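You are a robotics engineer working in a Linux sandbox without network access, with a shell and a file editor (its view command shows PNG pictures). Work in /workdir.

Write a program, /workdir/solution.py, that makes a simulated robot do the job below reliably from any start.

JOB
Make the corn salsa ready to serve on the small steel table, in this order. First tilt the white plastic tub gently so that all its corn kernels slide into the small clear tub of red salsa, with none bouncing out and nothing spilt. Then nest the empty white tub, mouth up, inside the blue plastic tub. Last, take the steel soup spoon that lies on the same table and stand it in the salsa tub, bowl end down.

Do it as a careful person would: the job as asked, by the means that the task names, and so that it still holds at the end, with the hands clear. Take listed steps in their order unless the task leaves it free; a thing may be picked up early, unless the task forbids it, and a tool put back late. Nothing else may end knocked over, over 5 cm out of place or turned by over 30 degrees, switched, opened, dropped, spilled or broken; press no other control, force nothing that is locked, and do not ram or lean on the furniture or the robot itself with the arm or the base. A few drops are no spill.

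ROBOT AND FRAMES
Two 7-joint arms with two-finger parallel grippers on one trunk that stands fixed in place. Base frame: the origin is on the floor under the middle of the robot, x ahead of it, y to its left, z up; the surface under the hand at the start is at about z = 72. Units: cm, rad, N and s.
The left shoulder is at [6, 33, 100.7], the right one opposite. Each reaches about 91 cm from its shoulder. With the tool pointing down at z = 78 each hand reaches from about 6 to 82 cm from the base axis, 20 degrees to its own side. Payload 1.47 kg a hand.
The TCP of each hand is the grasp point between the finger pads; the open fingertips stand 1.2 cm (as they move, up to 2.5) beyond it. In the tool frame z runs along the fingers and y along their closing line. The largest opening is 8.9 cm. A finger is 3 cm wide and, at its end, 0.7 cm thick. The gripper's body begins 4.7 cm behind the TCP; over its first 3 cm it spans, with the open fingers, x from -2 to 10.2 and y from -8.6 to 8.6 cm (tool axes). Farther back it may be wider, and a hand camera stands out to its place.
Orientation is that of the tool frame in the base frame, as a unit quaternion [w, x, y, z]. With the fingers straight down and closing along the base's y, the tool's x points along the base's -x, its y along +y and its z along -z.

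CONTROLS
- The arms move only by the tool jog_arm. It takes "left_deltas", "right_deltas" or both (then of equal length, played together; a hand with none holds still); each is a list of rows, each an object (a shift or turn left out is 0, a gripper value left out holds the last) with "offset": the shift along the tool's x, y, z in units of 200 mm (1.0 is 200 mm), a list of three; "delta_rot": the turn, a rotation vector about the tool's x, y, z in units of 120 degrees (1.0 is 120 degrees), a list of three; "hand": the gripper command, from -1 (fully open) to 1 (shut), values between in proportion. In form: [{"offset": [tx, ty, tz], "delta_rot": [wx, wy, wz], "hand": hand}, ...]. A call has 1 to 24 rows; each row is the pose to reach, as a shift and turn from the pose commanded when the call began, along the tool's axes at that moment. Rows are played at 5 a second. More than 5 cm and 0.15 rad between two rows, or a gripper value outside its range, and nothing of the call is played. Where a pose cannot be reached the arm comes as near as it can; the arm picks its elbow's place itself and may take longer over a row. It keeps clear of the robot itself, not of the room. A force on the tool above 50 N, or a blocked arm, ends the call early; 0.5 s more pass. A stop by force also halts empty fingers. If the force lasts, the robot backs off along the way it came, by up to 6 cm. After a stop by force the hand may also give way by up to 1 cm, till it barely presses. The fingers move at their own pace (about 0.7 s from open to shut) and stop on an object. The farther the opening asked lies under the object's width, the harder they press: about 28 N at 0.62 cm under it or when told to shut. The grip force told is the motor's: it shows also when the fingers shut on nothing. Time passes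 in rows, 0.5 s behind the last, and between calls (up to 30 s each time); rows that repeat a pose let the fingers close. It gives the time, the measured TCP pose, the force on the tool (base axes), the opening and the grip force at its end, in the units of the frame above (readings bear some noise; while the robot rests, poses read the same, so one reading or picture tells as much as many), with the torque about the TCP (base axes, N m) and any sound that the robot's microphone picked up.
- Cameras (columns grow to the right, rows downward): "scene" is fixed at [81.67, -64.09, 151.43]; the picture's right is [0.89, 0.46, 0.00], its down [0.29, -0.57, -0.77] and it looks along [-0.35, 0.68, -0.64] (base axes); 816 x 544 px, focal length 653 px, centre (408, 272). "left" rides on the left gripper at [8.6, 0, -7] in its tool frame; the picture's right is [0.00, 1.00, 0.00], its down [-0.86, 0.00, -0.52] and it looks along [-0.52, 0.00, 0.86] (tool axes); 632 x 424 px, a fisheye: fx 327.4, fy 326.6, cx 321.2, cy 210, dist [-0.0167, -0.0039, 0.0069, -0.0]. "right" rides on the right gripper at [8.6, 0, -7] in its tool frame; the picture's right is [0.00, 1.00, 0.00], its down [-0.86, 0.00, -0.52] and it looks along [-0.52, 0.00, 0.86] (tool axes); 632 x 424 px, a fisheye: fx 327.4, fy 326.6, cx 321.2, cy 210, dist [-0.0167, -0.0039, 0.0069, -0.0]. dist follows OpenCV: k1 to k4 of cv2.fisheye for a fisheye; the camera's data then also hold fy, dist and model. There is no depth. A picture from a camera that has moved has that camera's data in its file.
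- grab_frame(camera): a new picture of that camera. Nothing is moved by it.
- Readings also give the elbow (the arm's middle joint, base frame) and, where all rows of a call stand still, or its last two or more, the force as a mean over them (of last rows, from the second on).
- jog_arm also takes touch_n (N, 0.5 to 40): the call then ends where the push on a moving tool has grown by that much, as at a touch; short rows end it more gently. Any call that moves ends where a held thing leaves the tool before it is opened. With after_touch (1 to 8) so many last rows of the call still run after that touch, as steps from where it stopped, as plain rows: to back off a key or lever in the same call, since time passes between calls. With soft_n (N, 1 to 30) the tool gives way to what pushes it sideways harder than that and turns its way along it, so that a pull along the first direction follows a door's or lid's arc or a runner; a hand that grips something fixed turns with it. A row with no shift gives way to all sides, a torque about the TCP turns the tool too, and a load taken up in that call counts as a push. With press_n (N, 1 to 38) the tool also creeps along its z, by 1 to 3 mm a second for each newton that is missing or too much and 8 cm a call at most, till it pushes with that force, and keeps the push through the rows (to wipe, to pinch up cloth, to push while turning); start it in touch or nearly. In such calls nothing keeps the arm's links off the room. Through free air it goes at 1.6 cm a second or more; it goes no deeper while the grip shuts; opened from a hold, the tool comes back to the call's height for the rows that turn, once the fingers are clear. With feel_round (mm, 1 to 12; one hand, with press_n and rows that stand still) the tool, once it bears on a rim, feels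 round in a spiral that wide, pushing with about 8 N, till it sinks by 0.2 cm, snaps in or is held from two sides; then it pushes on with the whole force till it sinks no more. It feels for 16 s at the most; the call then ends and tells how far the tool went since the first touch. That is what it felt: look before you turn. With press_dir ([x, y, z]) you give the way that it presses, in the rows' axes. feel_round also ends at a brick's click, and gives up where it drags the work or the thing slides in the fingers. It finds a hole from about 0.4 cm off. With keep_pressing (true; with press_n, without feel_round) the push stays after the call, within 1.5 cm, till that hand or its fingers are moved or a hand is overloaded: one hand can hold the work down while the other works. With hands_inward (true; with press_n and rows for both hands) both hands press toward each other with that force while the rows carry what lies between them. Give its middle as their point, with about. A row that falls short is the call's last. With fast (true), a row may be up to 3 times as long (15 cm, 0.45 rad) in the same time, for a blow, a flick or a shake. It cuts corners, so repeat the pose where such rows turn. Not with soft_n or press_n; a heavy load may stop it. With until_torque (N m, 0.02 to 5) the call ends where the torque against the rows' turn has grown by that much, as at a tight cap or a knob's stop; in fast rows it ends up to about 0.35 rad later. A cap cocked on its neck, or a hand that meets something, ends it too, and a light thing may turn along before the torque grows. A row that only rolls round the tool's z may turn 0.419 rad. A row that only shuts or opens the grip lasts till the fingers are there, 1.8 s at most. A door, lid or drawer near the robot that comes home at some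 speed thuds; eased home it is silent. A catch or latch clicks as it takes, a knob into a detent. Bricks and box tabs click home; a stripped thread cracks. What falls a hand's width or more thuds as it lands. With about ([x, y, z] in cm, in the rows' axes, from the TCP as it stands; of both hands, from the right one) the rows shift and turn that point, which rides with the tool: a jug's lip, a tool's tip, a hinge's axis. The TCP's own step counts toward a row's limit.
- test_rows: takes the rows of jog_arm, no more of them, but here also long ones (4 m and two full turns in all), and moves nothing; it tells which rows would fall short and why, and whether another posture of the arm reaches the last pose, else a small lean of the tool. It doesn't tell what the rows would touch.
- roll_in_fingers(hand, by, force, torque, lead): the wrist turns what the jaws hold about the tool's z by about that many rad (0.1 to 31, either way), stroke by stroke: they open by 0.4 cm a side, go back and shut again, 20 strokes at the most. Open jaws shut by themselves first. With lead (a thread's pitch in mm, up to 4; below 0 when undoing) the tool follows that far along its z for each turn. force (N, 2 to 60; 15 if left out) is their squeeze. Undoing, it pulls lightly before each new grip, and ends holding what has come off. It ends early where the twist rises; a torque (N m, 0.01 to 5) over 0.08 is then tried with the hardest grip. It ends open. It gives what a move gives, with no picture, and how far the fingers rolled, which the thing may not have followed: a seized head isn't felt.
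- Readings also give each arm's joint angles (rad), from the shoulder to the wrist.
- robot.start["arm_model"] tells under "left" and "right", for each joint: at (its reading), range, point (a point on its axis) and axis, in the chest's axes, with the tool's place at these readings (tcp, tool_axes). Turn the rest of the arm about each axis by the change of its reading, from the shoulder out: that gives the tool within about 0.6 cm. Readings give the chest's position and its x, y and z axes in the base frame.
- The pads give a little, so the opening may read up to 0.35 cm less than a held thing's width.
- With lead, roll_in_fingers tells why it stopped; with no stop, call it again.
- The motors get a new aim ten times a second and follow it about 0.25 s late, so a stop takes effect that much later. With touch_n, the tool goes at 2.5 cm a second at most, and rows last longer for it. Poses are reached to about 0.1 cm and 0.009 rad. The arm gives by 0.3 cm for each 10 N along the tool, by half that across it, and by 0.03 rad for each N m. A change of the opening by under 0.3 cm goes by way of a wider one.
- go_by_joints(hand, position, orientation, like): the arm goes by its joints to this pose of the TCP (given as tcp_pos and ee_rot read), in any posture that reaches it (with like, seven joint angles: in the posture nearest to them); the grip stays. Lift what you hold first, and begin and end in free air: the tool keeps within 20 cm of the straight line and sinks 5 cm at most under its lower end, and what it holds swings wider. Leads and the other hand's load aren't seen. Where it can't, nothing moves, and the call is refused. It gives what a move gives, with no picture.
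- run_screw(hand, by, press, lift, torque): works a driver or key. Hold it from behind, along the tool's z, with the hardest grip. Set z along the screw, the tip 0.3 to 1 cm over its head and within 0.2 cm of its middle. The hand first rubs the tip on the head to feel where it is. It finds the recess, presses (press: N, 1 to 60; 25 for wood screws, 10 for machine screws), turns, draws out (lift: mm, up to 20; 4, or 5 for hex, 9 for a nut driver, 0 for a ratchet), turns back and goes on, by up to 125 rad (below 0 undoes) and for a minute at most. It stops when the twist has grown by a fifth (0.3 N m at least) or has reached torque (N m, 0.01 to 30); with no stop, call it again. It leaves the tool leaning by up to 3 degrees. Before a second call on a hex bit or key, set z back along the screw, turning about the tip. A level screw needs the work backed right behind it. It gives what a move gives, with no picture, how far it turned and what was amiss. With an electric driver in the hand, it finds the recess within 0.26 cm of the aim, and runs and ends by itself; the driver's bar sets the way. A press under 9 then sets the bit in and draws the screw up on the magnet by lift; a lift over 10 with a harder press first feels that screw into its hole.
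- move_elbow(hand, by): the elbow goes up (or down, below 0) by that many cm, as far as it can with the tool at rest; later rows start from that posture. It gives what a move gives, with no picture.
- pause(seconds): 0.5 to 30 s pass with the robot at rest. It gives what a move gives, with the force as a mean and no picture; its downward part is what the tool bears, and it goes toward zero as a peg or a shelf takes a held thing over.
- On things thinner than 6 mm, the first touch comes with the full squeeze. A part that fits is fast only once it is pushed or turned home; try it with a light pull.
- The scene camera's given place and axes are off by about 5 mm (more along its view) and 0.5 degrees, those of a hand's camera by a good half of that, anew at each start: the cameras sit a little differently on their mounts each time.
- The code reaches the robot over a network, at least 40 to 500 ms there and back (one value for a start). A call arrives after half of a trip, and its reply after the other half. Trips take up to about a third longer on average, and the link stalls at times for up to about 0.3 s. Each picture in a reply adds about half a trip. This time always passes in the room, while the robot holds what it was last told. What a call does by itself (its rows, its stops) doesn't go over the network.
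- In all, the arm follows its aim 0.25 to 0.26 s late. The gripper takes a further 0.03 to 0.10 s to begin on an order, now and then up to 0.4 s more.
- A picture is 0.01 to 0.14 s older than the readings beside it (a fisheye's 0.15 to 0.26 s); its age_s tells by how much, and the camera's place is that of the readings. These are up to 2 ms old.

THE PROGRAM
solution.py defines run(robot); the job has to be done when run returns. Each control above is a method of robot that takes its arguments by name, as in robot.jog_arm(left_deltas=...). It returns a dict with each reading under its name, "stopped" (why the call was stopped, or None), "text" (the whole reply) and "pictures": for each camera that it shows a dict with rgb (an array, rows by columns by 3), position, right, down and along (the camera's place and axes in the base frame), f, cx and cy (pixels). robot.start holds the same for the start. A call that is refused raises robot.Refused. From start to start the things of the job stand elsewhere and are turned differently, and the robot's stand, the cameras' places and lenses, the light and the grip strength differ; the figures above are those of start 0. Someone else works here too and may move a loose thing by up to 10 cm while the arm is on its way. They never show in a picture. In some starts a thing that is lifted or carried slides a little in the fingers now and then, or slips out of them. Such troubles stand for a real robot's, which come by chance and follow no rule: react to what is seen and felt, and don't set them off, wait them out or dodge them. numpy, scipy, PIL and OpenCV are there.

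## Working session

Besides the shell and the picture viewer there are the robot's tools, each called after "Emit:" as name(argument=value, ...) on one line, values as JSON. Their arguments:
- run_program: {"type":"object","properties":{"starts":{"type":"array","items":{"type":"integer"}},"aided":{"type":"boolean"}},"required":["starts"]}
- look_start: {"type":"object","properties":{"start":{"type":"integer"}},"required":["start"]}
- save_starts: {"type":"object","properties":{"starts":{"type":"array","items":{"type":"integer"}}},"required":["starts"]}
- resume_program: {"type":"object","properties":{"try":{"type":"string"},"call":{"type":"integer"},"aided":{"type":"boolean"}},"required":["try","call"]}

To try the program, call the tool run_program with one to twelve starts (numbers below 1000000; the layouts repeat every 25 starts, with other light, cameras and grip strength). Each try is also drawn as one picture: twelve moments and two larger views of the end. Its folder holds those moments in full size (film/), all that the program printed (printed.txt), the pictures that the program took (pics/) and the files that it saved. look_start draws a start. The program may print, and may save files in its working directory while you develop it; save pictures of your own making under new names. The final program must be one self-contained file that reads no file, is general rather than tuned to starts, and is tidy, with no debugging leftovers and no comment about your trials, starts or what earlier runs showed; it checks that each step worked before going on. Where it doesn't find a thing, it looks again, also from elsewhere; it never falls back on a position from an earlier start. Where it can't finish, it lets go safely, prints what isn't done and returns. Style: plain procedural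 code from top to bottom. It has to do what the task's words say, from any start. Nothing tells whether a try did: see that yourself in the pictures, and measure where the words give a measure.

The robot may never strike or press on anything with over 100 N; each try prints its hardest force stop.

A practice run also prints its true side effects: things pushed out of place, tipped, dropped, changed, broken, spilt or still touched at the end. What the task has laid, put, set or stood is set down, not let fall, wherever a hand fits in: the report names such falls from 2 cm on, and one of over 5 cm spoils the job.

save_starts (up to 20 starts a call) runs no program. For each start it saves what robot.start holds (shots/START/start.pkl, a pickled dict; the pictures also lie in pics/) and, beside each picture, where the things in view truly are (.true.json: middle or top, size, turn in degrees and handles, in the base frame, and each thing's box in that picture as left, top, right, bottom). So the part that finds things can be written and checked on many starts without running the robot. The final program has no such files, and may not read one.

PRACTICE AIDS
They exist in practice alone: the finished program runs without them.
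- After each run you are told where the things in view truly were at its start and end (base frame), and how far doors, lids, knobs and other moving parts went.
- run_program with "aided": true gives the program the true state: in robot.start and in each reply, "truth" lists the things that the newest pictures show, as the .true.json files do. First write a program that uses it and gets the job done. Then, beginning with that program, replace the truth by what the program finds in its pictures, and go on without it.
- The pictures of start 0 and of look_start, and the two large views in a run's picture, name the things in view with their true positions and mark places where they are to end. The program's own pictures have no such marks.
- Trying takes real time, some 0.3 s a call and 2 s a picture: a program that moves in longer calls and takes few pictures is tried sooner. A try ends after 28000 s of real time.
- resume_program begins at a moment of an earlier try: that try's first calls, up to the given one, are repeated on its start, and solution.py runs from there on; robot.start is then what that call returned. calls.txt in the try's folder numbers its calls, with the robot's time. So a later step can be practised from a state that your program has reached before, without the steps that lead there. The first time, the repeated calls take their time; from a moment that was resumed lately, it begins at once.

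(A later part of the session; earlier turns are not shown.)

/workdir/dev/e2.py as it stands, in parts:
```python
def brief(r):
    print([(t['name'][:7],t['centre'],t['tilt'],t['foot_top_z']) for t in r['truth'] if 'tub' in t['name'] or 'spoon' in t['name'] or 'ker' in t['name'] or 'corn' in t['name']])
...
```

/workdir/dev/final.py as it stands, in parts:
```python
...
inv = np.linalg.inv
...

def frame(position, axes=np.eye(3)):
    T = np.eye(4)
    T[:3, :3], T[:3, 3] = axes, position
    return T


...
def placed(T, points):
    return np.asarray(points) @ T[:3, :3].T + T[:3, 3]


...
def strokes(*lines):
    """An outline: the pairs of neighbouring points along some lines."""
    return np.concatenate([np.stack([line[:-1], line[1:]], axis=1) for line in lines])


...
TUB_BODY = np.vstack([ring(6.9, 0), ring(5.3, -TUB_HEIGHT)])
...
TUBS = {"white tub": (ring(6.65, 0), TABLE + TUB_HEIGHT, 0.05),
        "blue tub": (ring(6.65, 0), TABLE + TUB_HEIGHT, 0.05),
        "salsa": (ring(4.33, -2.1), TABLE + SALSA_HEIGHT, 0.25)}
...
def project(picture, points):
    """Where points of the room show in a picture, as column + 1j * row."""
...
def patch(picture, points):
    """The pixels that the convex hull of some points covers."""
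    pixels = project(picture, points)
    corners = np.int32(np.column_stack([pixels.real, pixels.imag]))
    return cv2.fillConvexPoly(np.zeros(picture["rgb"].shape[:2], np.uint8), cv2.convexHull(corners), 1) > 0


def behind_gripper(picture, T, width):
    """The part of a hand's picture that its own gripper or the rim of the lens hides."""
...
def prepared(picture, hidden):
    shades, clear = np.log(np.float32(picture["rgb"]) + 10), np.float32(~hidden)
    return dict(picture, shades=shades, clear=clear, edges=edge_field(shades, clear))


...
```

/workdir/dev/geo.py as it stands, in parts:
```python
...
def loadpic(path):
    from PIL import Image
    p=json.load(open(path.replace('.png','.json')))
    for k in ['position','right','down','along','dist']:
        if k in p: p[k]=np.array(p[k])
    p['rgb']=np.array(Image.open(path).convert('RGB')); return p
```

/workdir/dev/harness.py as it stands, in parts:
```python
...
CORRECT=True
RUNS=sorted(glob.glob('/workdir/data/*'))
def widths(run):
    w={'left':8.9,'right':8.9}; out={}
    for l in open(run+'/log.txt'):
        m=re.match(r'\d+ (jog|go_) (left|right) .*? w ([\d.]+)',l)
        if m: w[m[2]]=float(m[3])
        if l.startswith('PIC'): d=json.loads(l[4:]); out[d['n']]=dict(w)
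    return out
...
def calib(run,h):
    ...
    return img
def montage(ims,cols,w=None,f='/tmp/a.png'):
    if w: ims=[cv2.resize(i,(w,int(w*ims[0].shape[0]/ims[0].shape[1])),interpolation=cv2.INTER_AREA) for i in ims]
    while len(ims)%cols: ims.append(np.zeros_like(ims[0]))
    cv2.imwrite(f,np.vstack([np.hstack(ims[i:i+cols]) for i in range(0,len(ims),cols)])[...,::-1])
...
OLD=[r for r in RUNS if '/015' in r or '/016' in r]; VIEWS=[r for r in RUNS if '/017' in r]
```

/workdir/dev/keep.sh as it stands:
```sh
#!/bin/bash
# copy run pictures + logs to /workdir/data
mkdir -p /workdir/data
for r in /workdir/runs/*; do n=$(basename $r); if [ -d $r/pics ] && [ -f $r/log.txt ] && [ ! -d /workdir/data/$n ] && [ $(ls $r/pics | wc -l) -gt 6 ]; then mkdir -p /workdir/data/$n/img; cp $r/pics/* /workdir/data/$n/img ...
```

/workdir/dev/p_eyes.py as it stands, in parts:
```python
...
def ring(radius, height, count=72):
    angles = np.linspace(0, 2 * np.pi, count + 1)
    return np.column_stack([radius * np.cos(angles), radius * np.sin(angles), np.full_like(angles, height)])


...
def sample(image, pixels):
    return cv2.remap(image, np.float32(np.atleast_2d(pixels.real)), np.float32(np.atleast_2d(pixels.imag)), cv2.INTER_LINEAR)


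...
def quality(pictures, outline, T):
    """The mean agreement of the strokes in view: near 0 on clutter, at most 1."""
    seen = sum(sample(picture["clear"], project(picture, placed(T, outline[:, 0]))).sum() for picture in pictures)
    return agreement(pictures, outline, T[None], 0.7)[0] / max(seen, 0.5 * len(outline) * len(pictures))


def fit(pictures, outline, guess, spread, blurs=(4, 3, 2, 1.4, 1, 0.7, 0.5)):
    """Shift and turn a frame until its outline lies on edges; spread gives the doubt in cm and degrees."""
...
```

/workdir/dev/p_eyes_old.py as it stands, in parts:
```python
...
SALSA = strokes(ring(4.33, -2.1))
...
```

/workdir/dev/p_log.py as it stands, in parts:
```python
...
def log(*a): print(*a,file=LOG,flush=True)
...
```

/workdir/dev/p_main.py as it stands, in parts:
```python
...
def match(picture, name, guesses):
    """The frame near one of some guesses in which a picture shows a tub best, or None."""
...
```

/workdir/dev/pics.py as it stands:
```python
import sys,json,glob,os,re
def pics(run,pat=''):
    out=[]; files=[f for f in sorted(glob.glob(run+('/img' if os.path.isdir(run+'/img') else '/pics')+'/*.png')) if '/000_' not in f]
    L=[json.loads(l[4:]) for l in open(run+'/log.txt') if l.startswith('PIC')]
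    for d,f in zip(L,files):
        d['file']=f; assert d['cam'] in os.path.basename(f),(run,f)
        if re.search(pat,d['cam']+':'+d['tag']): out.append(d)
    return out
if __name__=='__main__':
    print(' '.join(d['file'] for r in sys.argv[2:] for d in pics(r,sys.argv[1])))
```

```bash
cd /workdir; dev/keep.sh; cat > dev/brief.sh <<'E'
#!/bin/bash
# brief.sh run : perception lines + stops
grep -v '^PIC' $1/log.txt | grep -v '^[0-9]* \(jog\|go_\).*[a-z_] $' | cut -c1-190
E
chmod +x dev/brief.sh; dev/brief.sh runs/018_start75; cat runs/018_start75/printed.txt
```

```text
  calib [0.49] [-0.61  0.14  0.89]
  calib [0.48] [-0.67 -0.09  0.5 ]
  match white tub q 0.56 ([72.55, 29.4, 80.67], [0.35, 0.4])
  match blue tub q 0.74 ([70.57, 4.83, 80.76], [0.17, 0.03])
  match salsa q 0.58 ([57.96, -9.84, 82.58], [0.26, 0.46])
  match white tub q 0.60 ([72.19, 29.01, 80.94], [-0.01, 0.01])
  match white tub q 0.56 ([72.13, 28.91, 80.98], [-0.07, -0.09])
  hold q 0.41 lean 34.6 roll -10.3 [-0.23 -5.79 -0.88] err [0.03, -0.1] tilt 1
  hold q 0.33 lean 34.9 roll -10.3 [-0.27 -5.77 -0.83] err [-0.09, -0.04] tilt 0
  match salsa q 0.62 ([57.69, -10.37, 82.2], [-0.01, -0.07])
  hold q 0.37 lean 34.6 roll -10.4 [-0.34 -5.96 -0.96] err [0.04, -0.02] tilt 66
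  match salsa q 0.60 ([57.91, -10.17, 82.15], [0.21, 0.13])
  hold q 0.38 lean 34.8 roll -10.4 [-0.3  -5.96 -0.96] err [0.01, 0.03] tilt 76
  match salsa q 0.59 ([57.91, -10.14, 82.11], [0.21, 0.16])
  hold q 0.35 lean 34.4 roll -10.2 [-0.28 -5.99 -0.97] err [-0.02, -0.04] tilt 86
  match salsa q 0.62 ([57.93, -10.14, 81.96], [0.23, 0.16])
  hold q 0.37 lean 34.5 roll -10.0 [-0.29 -6.01 -0.92] err [-0.06, -0.05] tilt 96
  match salsa q 0.62 ([57.93, -10.11, 81.96], [0.23, 0.19])
  hold q 0.46 lean 34.7 roll -10.9 [-0.29 -5.93 -1.11] err [0.04, 0.06] tilt 107
  match salsa q 0.50 ([57.99, -10.16, 82.37], [0.29, 0.14])
  hold q 0.46 lean 34.9 roll -10.2 [-0.28 -5.97 -0.97] err [0.0, -0.06] tilt 116
  match salsa q 0.58 ([57.99, -10.08, 82.4], [0.29, 0.22])
  hold q 0.52 lean 34.8 roll -10.9 [-0.31 -5.9  -1.17] err [0.04, 0.07] tilt 127
  corn False
  hold q 0.34 lean 34.2 roll -10.9 [-0.26 -5.55 -1.07] err [-0.37, -0.16] tilt 0
  corn False
  hold q 0.39 lean 34.1 roll -10.7 [-0.23 -5.71 -0.94] err [-0.1, -0.14] tilt 0
  match blue tub q 0.76 ([70.36, 4.71, 80.82], [-0.04, -0.09])
  hold q 0.39 lean 34.0 roll -10.6 [-0.2  -5.66 -0.93] err [-0.06, -0.1] tilt 0
53 jog left 134.4 [65.52, 1.86, 83.82] w 0.88 q [0.2, 0.6, 0.3, 1.9, 0.4, 0.1, -1.0] elb [25, 27, 122] F [0.3, 0.4, 0.7] nest_tub stopped in row 10 (left hand): the force on the tool changed
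  nested 0.31 [-0.2  -0.53  3.38]
  likeness 0.30 [ 31.6 -25.4  72. ] 152 [[[31.7, -25.5, 72.9], 0, 152.0]]
  likeness 0.16 [ 30.2 -24.8  71.9] 153 [[[31.7, -25.5, 72.9], 0, 152.0]]
  likeness 0.21 [ 26.  -15.7  71.9] -88 [[[31.7, -25.5, 72.9], 0, 152.0]]
  likeness 0.15 [ 39.  -28.8  71.9] -21 [[[31.7, -25.5, 72.9], 0, 152.0]]
  likeness 0.14 [ 38.1 -28.5  71.8] -23 [[[31.7, -25.5, 72.9], 0, 152.0]]
  likeness 0.13 [ 36.5 -28.   71.7] -30 [[[31.7, -25.5, 72.9], 0, 152.0]]
  likeness 0.31 [ 31.8 -25.5  71.8] 152 [[[31.7, -25.5, 72.9], 0, 152.0]]
  likeness 0.29 [ 31.7 -25.5  72.2] 152 [[[31.7, -25.5, 72.9], 0, 152.0]]
  likeness 0.27 [ 31.7 -25.5  72.3] 151 [[[31.7, -25.5, 72.9], 0, 152.0]]
  match salsa q 0.59 ([57.66, -10.21, 82.85], [-0.04, 0.09])
  match salsa q 0.50 ([57.66, -10.25, 83.03], [-0.04, 0.05])
  likeness 0.44 [58.3 -9.9 81.8] 64 [[[59.2, -7.8, 80.0], 58, -121.0]]
  likeness 0.44 [58.3 -9.7 81.5] 63 [[[59.2, -7.8, 80.0], 58, -121.0]]
  likeness 0.44 [58.2 -9.7 81.7] 62 [[[59.2, -7.8, 80.0], 58, -121.0]]
cpu 13.413271629
The corn is in the salsa, the white tub is in the blue one, and the spoon stands in the salsa.
```

View /workdir/runs/018_start75/film.png

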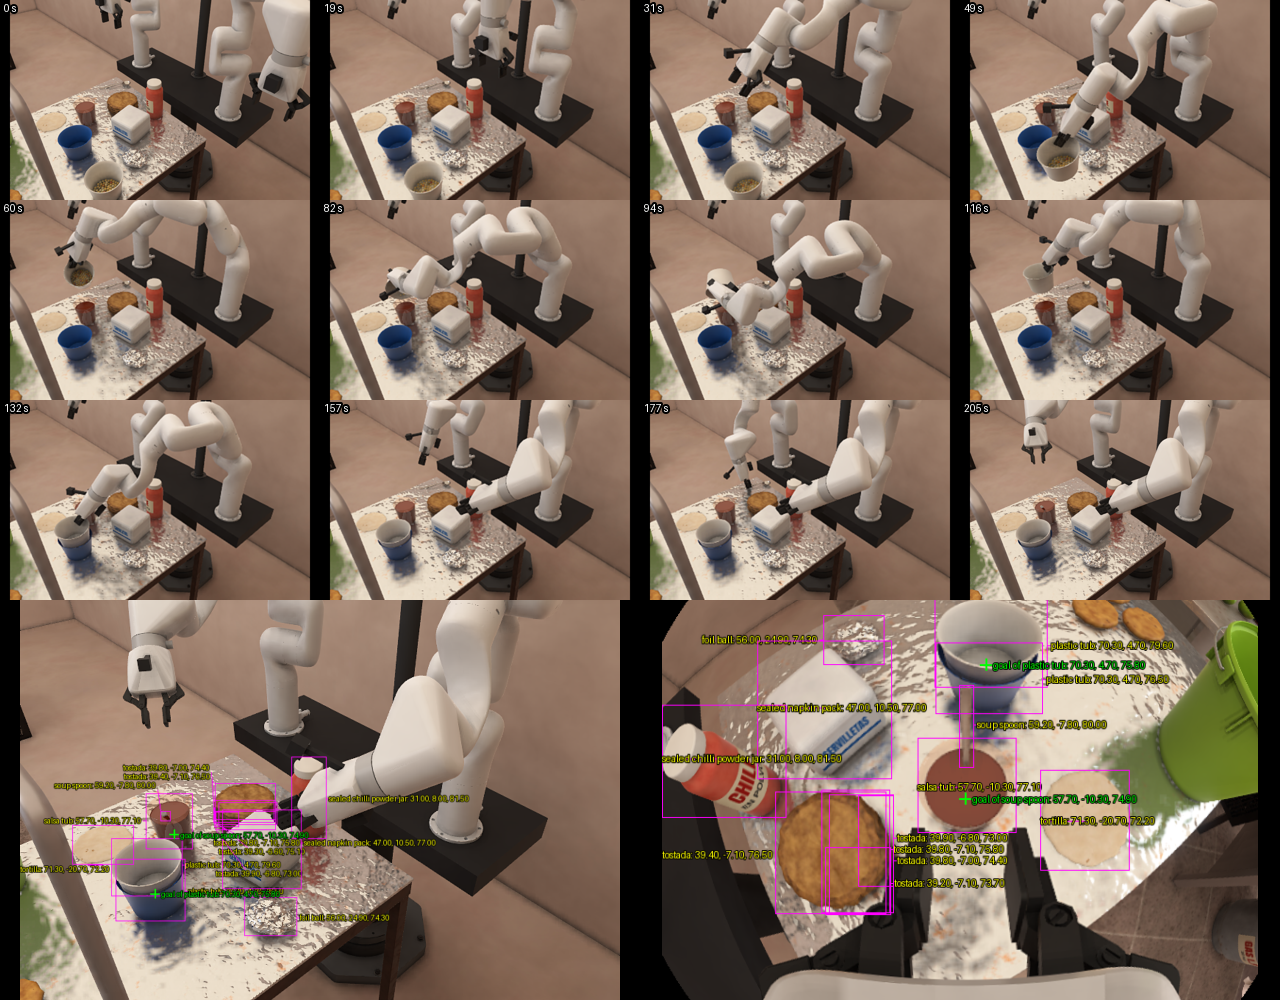

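```bash
cd /workdir; cat > dev/digest.py <<'E'
import sys,re,json,glob,numpy as np
for r in sys.argv[1:]:
    L=open(r+'/log.txt').read().split('\n'); out=[r.split('/')[-1]]
    cal=[l.split(None,1)[1] for l in L if l.startswith('  calib')]
    q={}; e={}
    for l in L:
        m=re.match(r'  match (\w+).* q ([\d.]+) (.*)',l)
        if m:
            q.setdefault(m[1],[]).append(float(m[2]))
            v=eval(m[3]); 
            if v and v[1]: e.setdefault(m[1],[]).append(np.hypot(*v[1]))
    out+=['%s q%.2f e%.1f'%(k,min(v),max(e.get(k,[0]))) for k,v in q.items()]
    H=[re.match(r'  hold q ([\d.]+) lean ([-\d.]+) roll ([-\d.]+).* err (.*) tilt',l) for l in L if l.startswith('  hold')]
    if H: out.append('hold q%.2f lean %.0f..%.0f e%.1f'%(min(float(m[1]) for m in H),max(float(m[2]) for m in H),min(float(m[2]) for m in H),max(np.hypot(*(eval(m[4]) or [0,0])) for m in H)))
    out.append('corn '+''.join(l.split()[1][0] for l in L if l.startswith('  corn')))
    out+=[l.strip() for l in L if l.startswith('  nested')]
    groups=[]; tag=None
    for l in L:
        if l.startswith('PIC'): tag=json.loads(l[4:])['tag']; groups.append([tag,[]])
        if l.startswith('  likeness'): groups[-1][1].append(float(l.split()[1]))
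    s=''
    for tag,v in groups:
        if not v: continue
        v=sorted(v)[::-1]
        s+=' S%.2f/%.2f'%tuple((v+[0])[:2]) if 'search_spoon' in tag else ' up%.2f'%v[0] if tag.startswith('stand') else ' %.2f'%v[0]
    out.append('spoon'+s)
    last=[json.loads(l[4:]) for l in L if l.startswith('PIC')][-1]['truth'].get('soup spoon')
    if last: out.append('tilt %s'%last[0][1])
    print(' | '.join(out))
    for l in L:
        if 'REFUSED' in l or 'sound' in l.lower() or 'heard' in l.lower() or ('stopped' in l and 'changed' not in l): print('    ',l[:230])
    for l in open(r+'/printed.txt').read().split('\n'):
        if l and not l.startswith('The corn is in'): print('    >',l[:200])
E
python3 dev/digest.py runs/018_*; grep -h calib runs/018*/log.txt | grep -v PIC | grep "^  calib"; python3 - <<'E'
exec(open('/workdir/dev/harness.py').read())
for h in('left','right'):
    E=np.array([calib(r,h)[0] for r in RUNS if '/018' not in r]); print(h,E.mean(0).round(2),E.std(0).round(2))
E
```

```text
018_start75 | white q0.56 e0.5 | blue q0.74 e0.2 | salsa q0.50 e0.5 | hold q0.33 lean 35..34 e0.4 | corn FF | nested 0.31 [-0.2  -0.53  3.38] | spoon S0.30/0.21 0.31 0.29 0.27 up0.44 | tilt 58
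018_start76 | white q0.43 e0.4 | blue q0.73 e0.2 | salsa q0.00 e0.4 | hold q0.31 lean 34..15 e0.5 | corn FF | nested 0.35 [-0.11  0.7   2.84] | spoon S0.38/0.15 0.52 0.41 0.43 up0.64 | tilt 63
  calib [0.49] [-0.61  0.14  0.89]
  calib [0.48] [-0.67 -0.09  0.5 ]
  calib [0.56] [ 0.05 -0.33  0.3 ]
  calib [0.5] [-0.26 -0.01 -0.13]
left [-0.05 -0.05 -0.04] [0.23 0.23 0.3 ]
right [-0.03 -0.01 -0.07] [0.19 0.2  0.2 ]
```

Emit:
run_program(starts=[77,78,79,80,81,82], aided=true)

```text
start 77: the program ran to its end; ended at 224 s after 94 calls; force stops 0; side effects: none; picture: runs/019_start77/film.png
truly, at the start (base frame, cm): plastic tub middle [90.5, 26.0, 76.5], turned -179.0 degrees; salsa tub middle [52.5, -20.6, 77.1], turned -176.0 degrees; plastic tub middle [68.0, 10.8, 76.5], turned -120.0 degrees; soup spoon middle [31.3, -26.3, 72.9], turned 39.0 degrees; tostada middle [34.4, -7.1, 76.5], turned 30.0 degrees; tostada middle [34.8, -7.1, 75.8], turned -20.0 degrees; tostada middle [34.3, -6.6, 75.1], turned -70.0 degrees; tostada middle [34.8, -7.0, 74.4], turned -120.0 degrees; sealed chilli powder jar middle [26.0, 8.0, 81.5], turned 90.0 degrees; tostada middle [34.2, -7.1, 73.7], turned -170.0 degrees; tostada middle [34.9, -6.8, 73.0], turned 140.0 degrees; tostada middle [34.1, -6.9, 72.3], turned 90.0 degrees
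truly, at the end (base frame, cm): plastic tub middle [67.9, 10.7, 79.5], turned 166.0 degrees; salsa tub middle [52.5, -20.6, 77.1], turned -176.0 degrees; plastic tub middle [67.8, 10.7, 76.5], turned -117.0 degrees; soup spoon middle [54.0, -18.7, 79.7], turned -129.0 degrees; foil ball middle [51.0, 24.9, 74.3], turned 120.0 degrees; tostada middle [34.4, -7.1, 76.5], turned 30.0 degrees; tostada middle [34.8, -7.1, 75.8], turned -20.0 degrees; tostada middle [34.8, -7.0, 74.4], turned -120.0 degrees; tostada middle [34.3, -6.6, 75.1], turned -70.0 degrees; tortilla middle [66.3, -20.7, 72.2]; tostada middle [34.2, -7.1, 73.7], turned -170.0 degrees; tostada middle [34.9, -6.8, 73.0], turned 140.0 degrees; sealed napkin pack middle [42.0, 10.5, 77.0], turned 102.0 degrees; tostada middle [34.1, -6.9, 72.3], turned 90.0 degrees; sealed chilli powder jar middle [26.0, 8.0, 81.5], turned 90.0 degrees
truly, parts that move: bucket handle turns from 93 (shut) to -93 (open) degrees: 93 at the start, 93 to 93 on the way, 93 at the end; cream pump slides from 0 (shut) to 13 (open) mm: -0 at the start, -0 to -0 on the way, -0 at the end
The corn is in the salsa, the white tub is in the blue one, and the spoon stands in the salsa.

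start 78: the program ran to its end; ended at 197 s after 89 calls; force stops 0; side effects: none; picture: runs/019_start78/film.png
truly, at the start (base frame, cm): plastic tub middle [82.6, 29.8, 76.5], turned 130.0 degrees; salsa tub middle [69.6, -2.0, 77.1], turned 3.0 degrees; plastic tub middle [77.0, 12.0, 76.5], turned 90.0 degrees; soup spoon middle [43.7, -22.0, 72.9], turned 146.0 degrees; tostada middle [39.4, -2.1, 76.5], turned 30.0 degrees
truly, at the end (base frame, cm): plastic tub middle [76.8, 12.2, 79.4], turned 111.0 degrees; salsa tub middle [69.6, -2.0, 77.1], turned 3.0 degrees; plastic tub middle [76.8, 12.1, 76.5], turned 86.0 degrees; soup spoon middle [71.4, 1.0, 80.4], turned -120.0 degrees; tortilla middle [71.3, -15.7, 72.2]; foil ball middle [56.0, 29.9, 74.3], turned 120.0 degrees; sealed napkin pack middle [47.0, 15.5, 77.0], turned 102.0 degrees; tostada middle [39.4, -2.1, 76.5], turned 30.0 degrees; tostada middle [39.8, -2.1, 75.8], turned -20.0 degrees; tostada middle [39.3, -1.6, 75.1], turned -70.0 degrees; tostada middle [39.8, -2.0, 74.4], turned -120.0 degrees; green bucket middle [97.0, -19.0, 83.5], turned 140.0 degrees; tostada middle [39.2, -2.1, 73.7], turned -170.0 degrees; tostada middle [39.9, -1.8, 73.0], turned 140.0 degrees; sealed chilli powder jar middle [31.0, 13.0, 81.5], turned 90.0 degrees; tostada middle [39.1, -1.9, 72.3], turned 90.0 degrees
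truly, parts that move: bucket handle turns from 93 (shut) to -93 (open) degrees: 93 at the start, 93 to 93 on the way, 93 at the end
The corn is in the salsa, the white tub is in the blue one, and the spoon stands in the salsa.

start 79: the program ran to its end; ended at 206 s after 92 calls; force stops 0; side effects: none; picture: runs/019_start79/film.png
truly, at the start (base frame, cm): plastic tub middle [75.6, 26.8, 76.5], turned -137.0 degrees; salsa tub middle [52.5, -6.6, 77.1], turned 90.0 degrees; plastic tub middle [75.5, 2.9, 76.5], turned -104.0 degrees; soup spoon middle [44.8, -22.2, 72.9], turned -3.0 degrees; tostada middle [34.4, -7.1, 76.5], turned 30.0 degrees; tostada middle [34.8, -7.0, 75.8], turned -20.0 degrees
truly, at the end (base frame, cm): plastic tub middle [75.2, 2.9, 79.6], turned -160.0 degrees; salsa tub middle [52.5, -6.6, 77.1], turned 90.0 degrees; plastic tub middle [75.2, 2.9, 76.5], turned -107.0 degrees; soup spoon middle [53.8, -3.6, 80.1], turned -116.0 degrees; tostada middle [34.4, -7.1, 76.5], turned 30.0 degrees; tostada middle [34.8, -7.0, 75.8], turned -20.0 degrees; tostada middle [34.3, -6.6, 75.1], turned -70.0 degrees; tostada middle [34.8, -7.0, 74.4], turned -120.0 degrees; tostada middle [34.2, -7.1, 73.7], turned -170.0 degrees; foil ball middle [51.0, 25.0, 74.3], turned 120.0 degrees; tostada middle [34.9, -6.8, 73.0], turned 140.0 degrees; tortilla middle [66.3, -20.7, 72.2]; sealed napkin pack middle [42.0, 10.5, 77.0], turned 102.0 degrees; sealed chilli powder jar middle [26.0, 8.0, 81.5], turned 90.0 degrees
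truly, parts that move: bucket handle turns from 93 (shut) to -93 (open) degrees: 93 at the start, 93 to 93 on the way, 93 at the end
The corn is in the salsa, the white tub is in the blue one, and the spoon stands in the salsa.

start 80: the program ran to its end; ended at 282 s after 115 calls; force stops 0; side effects: none; picture: runs/019_start80/film.png
truly, at the start (base frame, cm): plastic tub middle [75.1, 18.1, 76.5], turned 20.0 degrees; salsa tub middle [52.9, -23.1, 77.1], turned -80.0 degrees; plastic tub middle [75.1, -1.3, 76.5], turned 42.0 degrees; soup spoon middle [31.9, -34.6, 72.9], turned -14.0 degrees; tostada middle [34.5, -12.1, 76.5], turned 30.0 degrees; tostada middle [34.8, -12.0, 75.8], turned -20.0 degrees; tostada middle [34.3, -11.6, 75.1], turned -70.0 degrees; sealed chilli powder jar middle [26.0, 3.0, 81.5], turned 90.0 degrees; tostada middle [34.8, -12.0, 74.4], turned -120.0 degrees; tostada middle [34.2, -12.1, 73.7], turned -170.0 degrees; tostada middle [34.9, -11.8, 73.0], turned 140.0 degrees; tostada middle [34.1, -11.9, 72.3], turned 90.0 degrees
truly, at the end (base frame, cm): plastic tub middle [74.6, -0.6, 79.6], turned 7.0 degrees; salsa tub middle [52.9, -23.1, 77.1], turned -80.0 degrees; plastic tub middle [74.6, -0.6, 76.5], turned 50.0 degrees; soup spoon middle [55.1, -20.8, 80.1], turned -133.0 degrees; tostada middle [34.5, -12.1, 76.5], turned 30.0 degrees; tostada middle [34.8, -12.0, 75.8], turned -20.0 degrees; foil ball middle [51.0, 20.0, 74.3], turned 120.0 degrees; tostada middle [34.3, -11.6, 75.1], turned -70.0 degrees; tostada middle [34.8, -12.0, 74.4], turned -120.0 degrees; tostada middle [34.2, -12.1, 73.7], turned -170.0 degrees; tostada middle [34.9, -11.8, 73.0], turned 140.0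 degrees; tortilla middle [66.3, -25.7, 72.2]; tostada middle [34.1, -11.9, 72.3], turned 90.0 degrees; sealed napkin pack middle [42.0, 5.5, 77.0], turned 102.0 degrees; sealed chilli powder jar middle [26.0, 3.0, 81.5], turned 90.0 degrees
truly, parts that move: bucket handle turns from 93 (shut) to -93 (open) degrees: 93 at the start, 93 to 93 on the way, 93 at the end
stand_spoon: the spoon is not where it was seen
The corn is in the salsa, the white tub is in the blue one, and the spoon stands in the salsa.

start 81: the program ran to its end; ended at 195 s after 90 calls; force stops 0; side effects: none; picture: runs/019_start81/film.png
truly, at the start (base frame, cm): plastic tub middle [73.9, 28.2, 76.5], turned 17.0 degrees; salsa tub middle [55.6, -6.8, 77.1], turned -52.0 degrees; plastic tub middle [79.7, 10.0, 76.5], turned 93.0 degrees; soup spoon middle [45.3, -23.2, 72.9], turned 179.0 degrees; tostada middle [34.4, -7.1, 76.5], turned 30.0 degrees; tostada middle [34.8, -7.0, 75.8], turned -20.0 degrees; tostada middle [34.3, -6.6, 75.1], turned -70.0 degrees; sealed chilli powder jar middle [26.0, 8.0, 81.5], turned 90.0 degrees; tostada middle [34.8, -7.0, 74.4], turned -120.0 degrees; tostada middle [34.2, -7.1, 73.7], turned -170.0 degrees; tostada middle [34.9, -6.8, 73.0], turned 140.0 degrees; tostada middle [34.1, -6.9, 72.3], turned 90.0 degrees; sealed napkin pack middle [42.0, 10.5, 77.0], turned 102.0 degrees
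truly, at the end (base frame, cm): plastic tub middle [79.8, 10.0, 79.7], turned 0.0 degrees; salsa tub middle [55.6, -6.8, 77.1], turned -52.0 degrees; plastic tub middle [79.8, 10.0, 76.5], turned 90.0 degrees; soup spoon middle [56.6, -3.8, 80.1], turned -112.0 degrees; tostada middle [34.4, -7.1, 76.5], turned 30.0 degrees; tostada middle [34.8, -7.0, 75.8], turned -20.0 degrees; foil ball middle [51.0, 25.0, 74.3], turned 120.0 degrees; tostada middle [34.3, -6.6, 75.1], turned -70.0 degrees; tostada middle [34.8, -7.0, 74.4], turned -120.0 degrees; tortilla middle [66.3, -20.7, 72.2]; tostada middle [34.2, -7.1, 73.7], turned -170.0 degrees; tostada middle [34.9, -6.8, 73.0], turned 140.0 degrees; tostada middle [34.1, -6.9, 72.3], turned 90.0 degrees; sealed napkin pack middle [42.0, 10.5, 77.0], turned 102.0 degrees; sealed chilli powder jar middle [26.0, 8.0, 81.5], turned 90.0 degrees
truly, parts that move: bucket handle turns from 93 (shut) to -93 (open) degrees: 93 at the start, 93 to 93 on the way, 93 at the end
The corn is in the salsa, the white tub is in the blue one, and the spoon stands in the salsa.

start 82: the program ran to its end; ended at 229 s after 89 calls; force stops 0; side effects: none; picture: runs/019_start82/film.png
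truly, at the start (base frame, cm): plastic tub middle [91.4, 24.2, 76.5], turned 31.0 degrees; salsa tub middle [61.2, -3.1, 77.1], turned 0.0 degrees; plastic tub middle [81.2, 5.7, 76.5], turned 14.0 degrees; soup spoon middle [33.3, -30.4, 72.9], turned -149.0 degrees; sealed chilli powder jar middle [31.0, 3.0, 81.5], turned 90.0 degrees; tostada middle [39.5, -12.1, 76.5], turned 30.0 degrees; tostada middle [39.8, -12.0, 75.8], turned -20.0 degrees; tostada middle [39.3, -11.6, 75.1], turned -70.0 degrees; tostada middle [39.8, -12.0, 74.4], turned -120.0 degrees; tostada middle [39.2, -12.1, 73.7], turned -170.0 degrees; tostada middle [39.9, -11.8, 73.0], turned 140.0 degrees; tostada middle [39.1, -11.9, 72.3], turned 90.0 degrees; sealed napkin pack middle [47.0, 5.5, 77.0], turned 102.0 degrees
truly, at the end (base frame, cm): plastic tub middle [80.7, 5.7, 79.6], turned 17.0 degrees; salsa tub middle [61.2, -3.1, 77.1], turned 0.0 degrees; plastic tub middle [80.7, 5.6, 76.5], turned 17.0 degrees; soup spoon middle [62.4, -0.1, 80.2], turned -117.0 degrees; tostada middle [39.5, -12.1, 76.5], turned 30.0 degrees; tostada middle [39.8, -12.0, 75.8], turned -20.0 degrees; sealed napkin pack middle [47.0, 5.5, 77.0], turned 102.0 degrees; tostada middle [39.3, -11.6, 75.1], turned -70.0 degrees; tostada middle [39.8, -12.0, 74.4], turned -120.0 degrees; tostada middle [39.2, -12.1, 73.7], turned -170.0 degrees; foil ball middle [56.0, 20.0, 74.3], turned 120.0 degrees; tostada middle [39.9, -11.8, 73.0], turned 140.0 degrees; tostada middle [39.1, -11.9, 72.3], turned 90.0 degrees; tortilla middle [71.3, -25.7, 72.2]; sealed chilli powder jar middle [31.0, 3.0, 81.5], turned 90.0 degrees
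truly, parts that move: bucket handle turns from 93 (shut) to -93 (open) degrees: 93 at the start, 93 to 93 on the way, 93 at the end
The corn is in the salsa, the white tub is in the blue one, and the spoon stands in the salsa.
```

```bash
cd /workdir; dev/keep.sh; python3 dev/digest.py runs/019_*; grep -n -B6 -A8 "match salsa q 0.00" runs/018_start76/log.txt | grep -v "PIC" | cut -c1-200; cat runs/018_start76/printed.txt
```

```text
019_start77 | white q0.48 e0.6 | blue q0.80 e0.2 | salsa q0.47 e0.6 | hold q0.31 lean 35..34 e0.2 | corn FF | nested 0.32 [-0.03  0.09  2.99] | spoon S0.26/0.14 0.43 0.42 0.35 up0.55 | tilt 55
019_start78 | white q0.52 e0.8 | blue q0.77 e0.4 | salsa q0.54 e0.5 | hold q0.35 lean 34..29 e0.3 | corn FF | nested 0.32 [-0.31 -0.38  3.54] | spoon S0.40/0.16 0.44 0.41 0.23 up0.45 | tilt 63
019_start79 | white q0.49 e0.4 | blue q0.77 e0.1 | salsa q0.47 e0.8 | hold q0.34 lean 34..33 e0.2 | corn FF | nested 0.29 [-0.19  0.04  3.13] | spoon S0.37/0.16 0.49 0.46 0.42 up0.64 | tilt 62
019_start80 | white q0.49 e0.2 | blue q0.78 e0.2 | salsa q0.45 e0.6 | hold q0.34 lean 35..25 e0.2 | corn FF | nested 0.35 [-0.51  0.64  3.14] | spoon S0.27/0.15 0.41 0.43 0.05 S0.29/0.14 0.38 0.42 0.33 up0.54 | tilt 60
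    > stand_spoon: the spoon is not where it was seen
019_start81 | white q0.53 e0.5 | blue q0.73 e0.2 | salsa q0.43 e0.5 | hold q0.34 lean 35..34 e0.2 | corn FF | nested 0.27 [0.06 0.07 3.01] | spoon S0.39/0.10 0.41 0.41 0.28 up0.53 | tilt 61
019_start82 | white q0.54 e0.5 | blue q0.68 e0.2 | salsa q0.47 e0.4 | hold q0.29 lean 35..34 e0.3 | corn FF | nested 0.28 [-0.63 -0.61  3.15] | spoon S0.22/0.16 0.42 0.48 0.44 up0.63 | tilt 60
15-  calib [0.5] [-0.26 -0.01 -0.13]
16-14 jog left 32.1 [61.99, 16.03, 107.03] w 8.87 q [0.2, -0.1, 0.1, 2.2, -0.2, 0.3, 0.3] elb [9, 32, 130] F [0.3, 0.5, -0.2] search<take_tub<pour_corn 
18-  match white tub q 0.43 ([75.96, 26.13, 80.59], [0.26, 0.33])
19-  match blue tub q 0.73 ([75.78, 5.57, 80.7], [-0.02, 0.07])
20:  match salsa q 0.00 None
21-16 jog left 34.8 [61.97, 15.98, 106.93] w 3.57 q [0.2, -0.1, 0.1, 2.2, -0.2, 0.3, 0.3] elb [9, 32, 130] F [0.1, 0.2, 0.0] take_tub<pour_corn 
22-17 jog left 37.0 [72.28, 21.67, 91.95] w 3.57 q [-0.0, 0.4, 0.2, 1.9, 0.4, 0.2, -0.9] elb [23, 32, 125] F [-0.4, -0.6, -0.6] take_tub<pour_corn 
24-  match white tub q 0.50 ([75.59, 25.8, 80.92], [-0.11, 0.0])
25-19 jog left 38.7 [71.73, 21.26, 85.24] w 3.57 q [-0.1, 0.5, 0.3, 1.9, 0.4, 0.1, -1.0] elb [25, 33, 123] F [0.0, 0.4, 0.3] take_tub<pour_corn 
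27-  match white tub q 0.53 ([75.55, 25.75, 80.97], [-0.15, -0.05])
28-21 jog left 41.8 [71.51, 21.3, 79.99] w 3.57 q [-0.1, 0.7, 0.3, 1.9, 0.4, -0.0, -1.0] elb [28, 33, 121] F [0.2, 0.3, 0.0] take_tub<pour_corn 
The corn is in the salsa, the white tub is in the blue one, and the spoon stands in the salsa.
```

```bash
cd /workdir; cat > dev/h2.py <<'E'
import sys,glob,json,time,re
sys.path.insert(0,'/workdir/dev')
import numpy as np, cv2
from pics import pics
import geo
np.set_printoptions(linewidth=200,suppress=True)
exec(open('/workdir/dev/final.py').read())
NEW=[r for r in sorted(glob.glob('/workdir/data/*')) if int(r.split('/')[-1][:3])>=18]
def widths(run):
    w={'left':8.9,'right':8.9}; out={}
    for l in open(run+'/log.txt'):
        m=re.match(r'\d+ (jog|go_) (left|right) .*? w ([\d.]+)',l)
        if m: w[m[2]]=float(m[3])
        if l.startswith('PIC'): d=json.loads(l[4:]); out[d['n']]=dict(w)
    return out
def cases(pat,runs=None,sel=slice(None)):
    for r in runs or NEW:
        w=widths(r)
        for d in pics(r,pat)[sel]:
            p=geo.loadpic(d['file']); d['run']=r.split('/')[-1]; d['w']=w[d['n']].get(d['cam']); K=d['tcp']=np.array(d['tcp'])
            p['position']=p['position']-K[:3,:3]@np.array(d['err'] or [0,0,0]); p['gripper']=hid=behind_gripper(p,K,d['w'])
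            if d['cam']=='left' and d['H']: hid=hid|patch(p,placed(K@inv(np.array(d['H'])),TUB_BODY))
            yield d,prepared(p,hid)
def draw(p,outline,T,col,img=None):
    img=p['rgb'].copy() if img is None else img
    px=project(p,placed(T,outline))
    for a,b in px: cv2.line(img,(int(a.real*16),int(a.imag*16)),(int(b.real*16),int(b.imag*16)),col,1,cv2.LINE_AA,4)
    return img
def montage(ims,cols,w=None,f='/tmp/a.png'):
    if w: ims=[cv2.resize(i,(w,int(w*ims[0].shape[0]/ims[0].shape[1])),interpolation=cv2.INTER_AREA) for i in ims]
    while len(ims)%cols: ims.append(np.zeros_like(ims[0]))
    cv2.imwrite(f,np.vstack([np.hstack(ims[i:i+cols]) for i in range(0,len(ims),cols)])[...,::-1])
def label(im,t): cv2.putText(im,t,(4,16),0,.55,(255,255,0),1,cv2.LINE_AA); return im
E
cat > /tmp/u2.py <<'E'
exec(open('/workdir/dev/h2.py').read())
ims=[]
for d,p in cases('left:search',[r for r in NEW if r.endswith('76')]):
    S=frame([*d['truth']['salsa tub'][0][0][:2],82.2]); im=p['rgb'].copy(); im[p['clear']==0]//=2
    ims.append(draw(p,strokes(TUBS['salsa'][0])[::3],S,(0,255,0),im))
montage(ims,2)
E
python3 /tmp/u2.py
```

```text
(no output)
```

View /tmp/a.png

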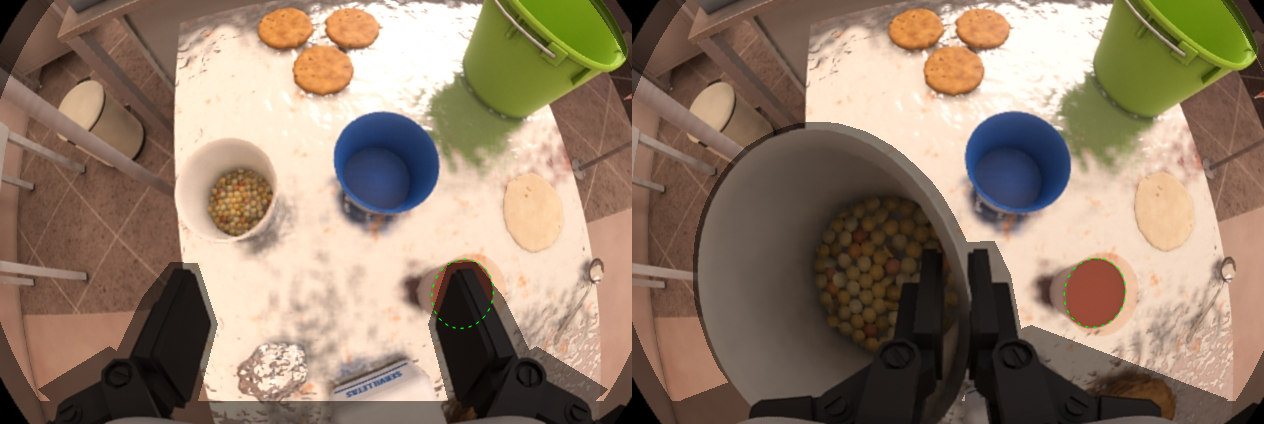

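```bash
cd /workdir; cat > /tmp/u3.py <<'E'
exec(open('/workdir/dev/harness.py').read())
ims=[]
for d,p in cases('right:spoonin$',OLD):
    S=frame([*d['truth']['salsa'][0][:2],82.2])
    T=fit([p],SALSA,S,[.4,.4,.25,0,0,0]); vis=sample(p['clear'],project(p,placed(T,SALSA[:,0]))).mean()
    inside=patch(p,placed(S,ring(3.9,-1.6)))&(p['clear']>0)
    r,g,b=np.median(p['shades'][inside],axis=0) if inside.any() else (0,0,0)
    print(d['run'],'q %.2f vis %.2f'%(quality([p],SALSA,T),vis),(T-S)[:3,3].round(2),inside.sum(),round(r-g-.6*(g-b),2))
    im=p['rgb'].copy(); im[p['clear']==0]//=2; ims.append(draw(p,SALSA[::3],T,(0,255,0),im))
montage(ims[:6],3,480)
E
python3 /tmp/u3.py; cat dev/pourcheck2.py
```

```text
015_start26 q 0.15 vis 0.16 [0.11 0.16 0.53] 2326 0.52
015_start28 q 0.07 vis 0.13 [0.06 0.27 0.23] 2242 0.69
015_start30 q 0.06 vis 0.08 [ 0.27 -0.75  0.13] 2491 0.62
015_start32 q 0.14 vis 0.15 [0.09 0.28 0.42] 2104 0.35
016_start25 q 0.13 vis 0.13 [-0.02 -0.    0.59] 2314 0.25
016_start27 q 0.17 vis 0.20 [0.32 0.41 0.07] 2206 0.57
016_start29 q 0.09 vis 0.14 [-0.05 -0.1   1.17] 2584 0.55
016_start31 q 0.12 vis 0.14 [-0.06  0.08  0.88] 2202 0.56
016_start33 q 0.18 vis 0.19 [0.13 0.2  0.61] 2220 0.55
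016_start34 q 0.13 vis 0.15 [-0.01  0.07  0.81] 2314 0.56
016_start35 q 0.08 vis 0.15 [0.13 0.39 0.12] 2307 0.57
016_start36 q 0.14 vis 0.16 [0.04 0.15 0.77] 2260 0.63
016_start37 q 0.14 vis 0.16 [0.13 0.25 0.43] 2467 0.57
016_start38 q 0.12 vis 0.19 [0.33 0.4  0.1 ] 2230 0.61
016_start39 q 0.10 vis 0.14 [0.02 0.15 0.59] 2312 0.59
exec(open('pourcheck.py').read().split('for a,phi')[0])
for S in ([53,-23,0],[67.5,-12.9,0],[70,-15,0],[66,-22,0],[71,-26,0]):
  S=np.array(S,float); print(S[:2],np.hypot(S[0]-6,S[1]-33).round(1))
  for a in (25,30,35,40,45):
    H=tub_grip(a,4); line=''
    for phi in (0,15,30):
        best=max((min(margin('left',at(S,az('left',S)+dd,phi,th,H)) for th in range(65,131,5)),dd) for dd in range(80,131,5))
        m98=min(margin('left',at(S,az('left',S)+100,phi,th,H)) for th in range(65,131,5))
        T=at(S,0,phi,128,H)
        line+='  phi%d: %.1f dd%d (%.1f@100) z%.1f'%(phi,*best,m98,(T@[0,0,-29,1])[2])
    print('  ',a,line)
```

View /tmp/a.png

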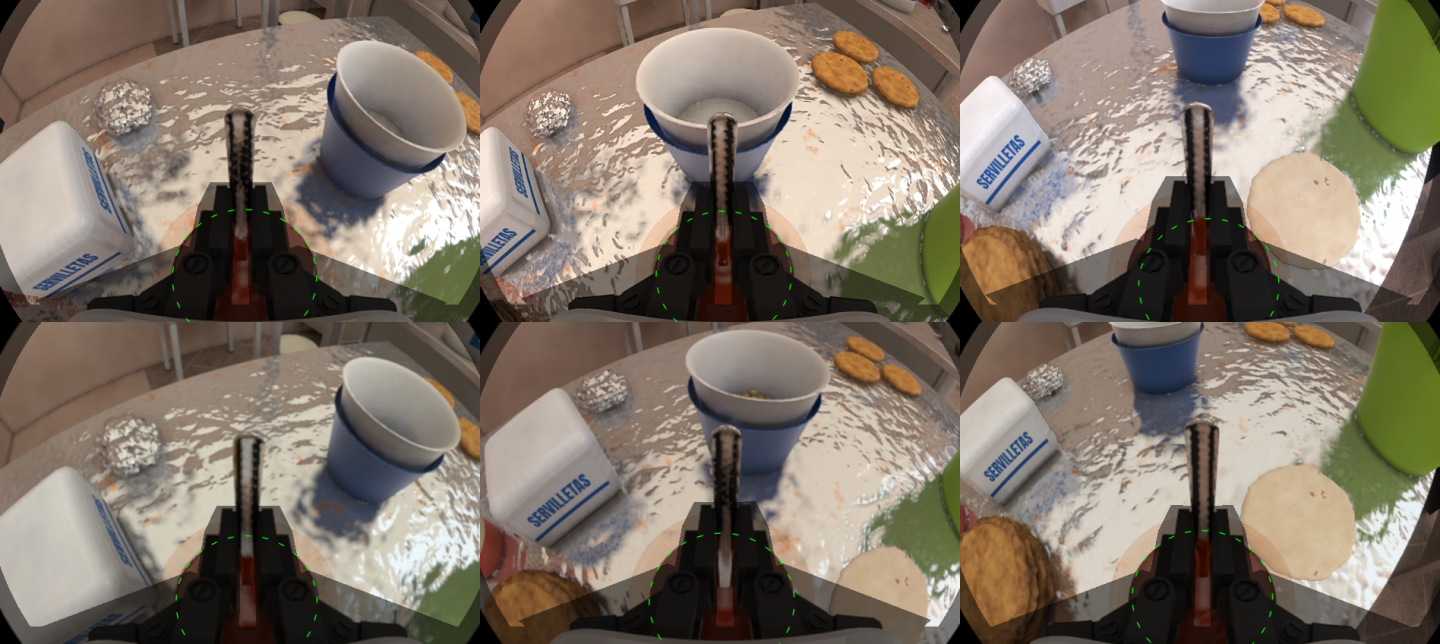

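```bash
cd /workdir; cat > /tmp/u4.py <<'E'
exec(open('/workdir/dev/harness.py').read())
import collections
R=collections.defaultdict(list)
def feat(p,pts):
    m=patch(p,pts)&(p['clear']>0)
    if m.sum()<20: return None
    r,g,b=cv2.GaussianBlur(p['shades'],(0,0),1.5)[m].T
    red=r-g-.6*(g-b)
    return [np.median(r-g),np.median(red),np.percentile(red,70)]
for d,p in cases('left:(survey|white12|white5|nested)$|right:(spoonin|spoonfar)$',OLD+VIEWS):
    t=d['truth']
    for name,c,z in(('white',ring(6,0),81+3.1*(d['tag']=='nested')),('blue',ring(6,0),81),('salsa',ring(3.9,-2.1),82.2)):
        if d['tag']!='survey' and name!={'w':'white','n':'white','s':'salsa'}[d['tag'][0]] or name not in t: continue
        f=feat(p,placed(frame([*t[name][0][:2],z]),c))
        if f: R[name,d['tag']].append(f)
    if d['tag']=='spoonin':
        p2=dict(p,shades=np.roll(p['shades'],200,0)); R['table','x'].append(feat(p2,placed(frame([*t['salsa'][0][:2],82.2]),ring(3.9,-2.1))))
for k,v in R.items(): print(k,len(v),np.min(v,0).round(2),np.max(v,0).round(2))
E
python3 /tmp/u4.py
```

```text
('white', 'survey') 27 [ 0.05 -0.    0.  ] [0.21 0.08 0.09]
('blue', 'survey') 27 [-0.52 -0.21 -0.09] [-0.31 -0.03  0.1 ]
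('salsa', 'survey') 27 [0.48 0.37 0.38] [0.84 0.55 0.6 ]
('white', 'white12') 15 [0.1  0.01 0.01] [0.23 0.08 0.09]
('white', 'white5') 15 [0.08 0.01 0.01] [0.21 0.09 0.09]
('white', 'nested') 15 [0.07 0.01 0.01] [0.18 0.1  0.1 ]
('salsa', 'spoonfar') 15 [0.2  0.12 0.36] [0.38 0.27 0.43]
('salsa', 'spoonin') 15 [0.38 0.29 0.46] [0.83 0.62 0.71]
('table', 'x') 15 [0.06 0.01 0.02] [0.17 0.1  0.14]
```

```bash
cd /workdir; cat > /tmp/u5.py <<'E'
exec(open('/workdir/dev/h2.py').read())
ims=[]
for d,p in cases('right:stand_spoon$',NEW[:3],slice(0,2)):
    S=frame([*d['truth']['salsa tub'][0][0][:2],82.7]); im=p['rgb'].copy(); im[p['clear']==0]//=2
    inside=patch(p,placed(S,ring(3.9,-2.1)))&(p['clear']>0); r,g,b=np.median(p['shades'][inside],axis=0); print(inside.sum(),r-g-.6*(g-b))
    ims.append(draw(p,strokes(TUBS['salsa'][0])[::3],S,(0,255,0),im))
montage(ims[::2]+ims[1::2],3,480)
E
python3 /tmp/u5.py
```

```text
4923 0.39414358
4266 0.36683482
5158 0.40585336
4218 0.35757646
5079 0.4255272
4477 0.41820106
```

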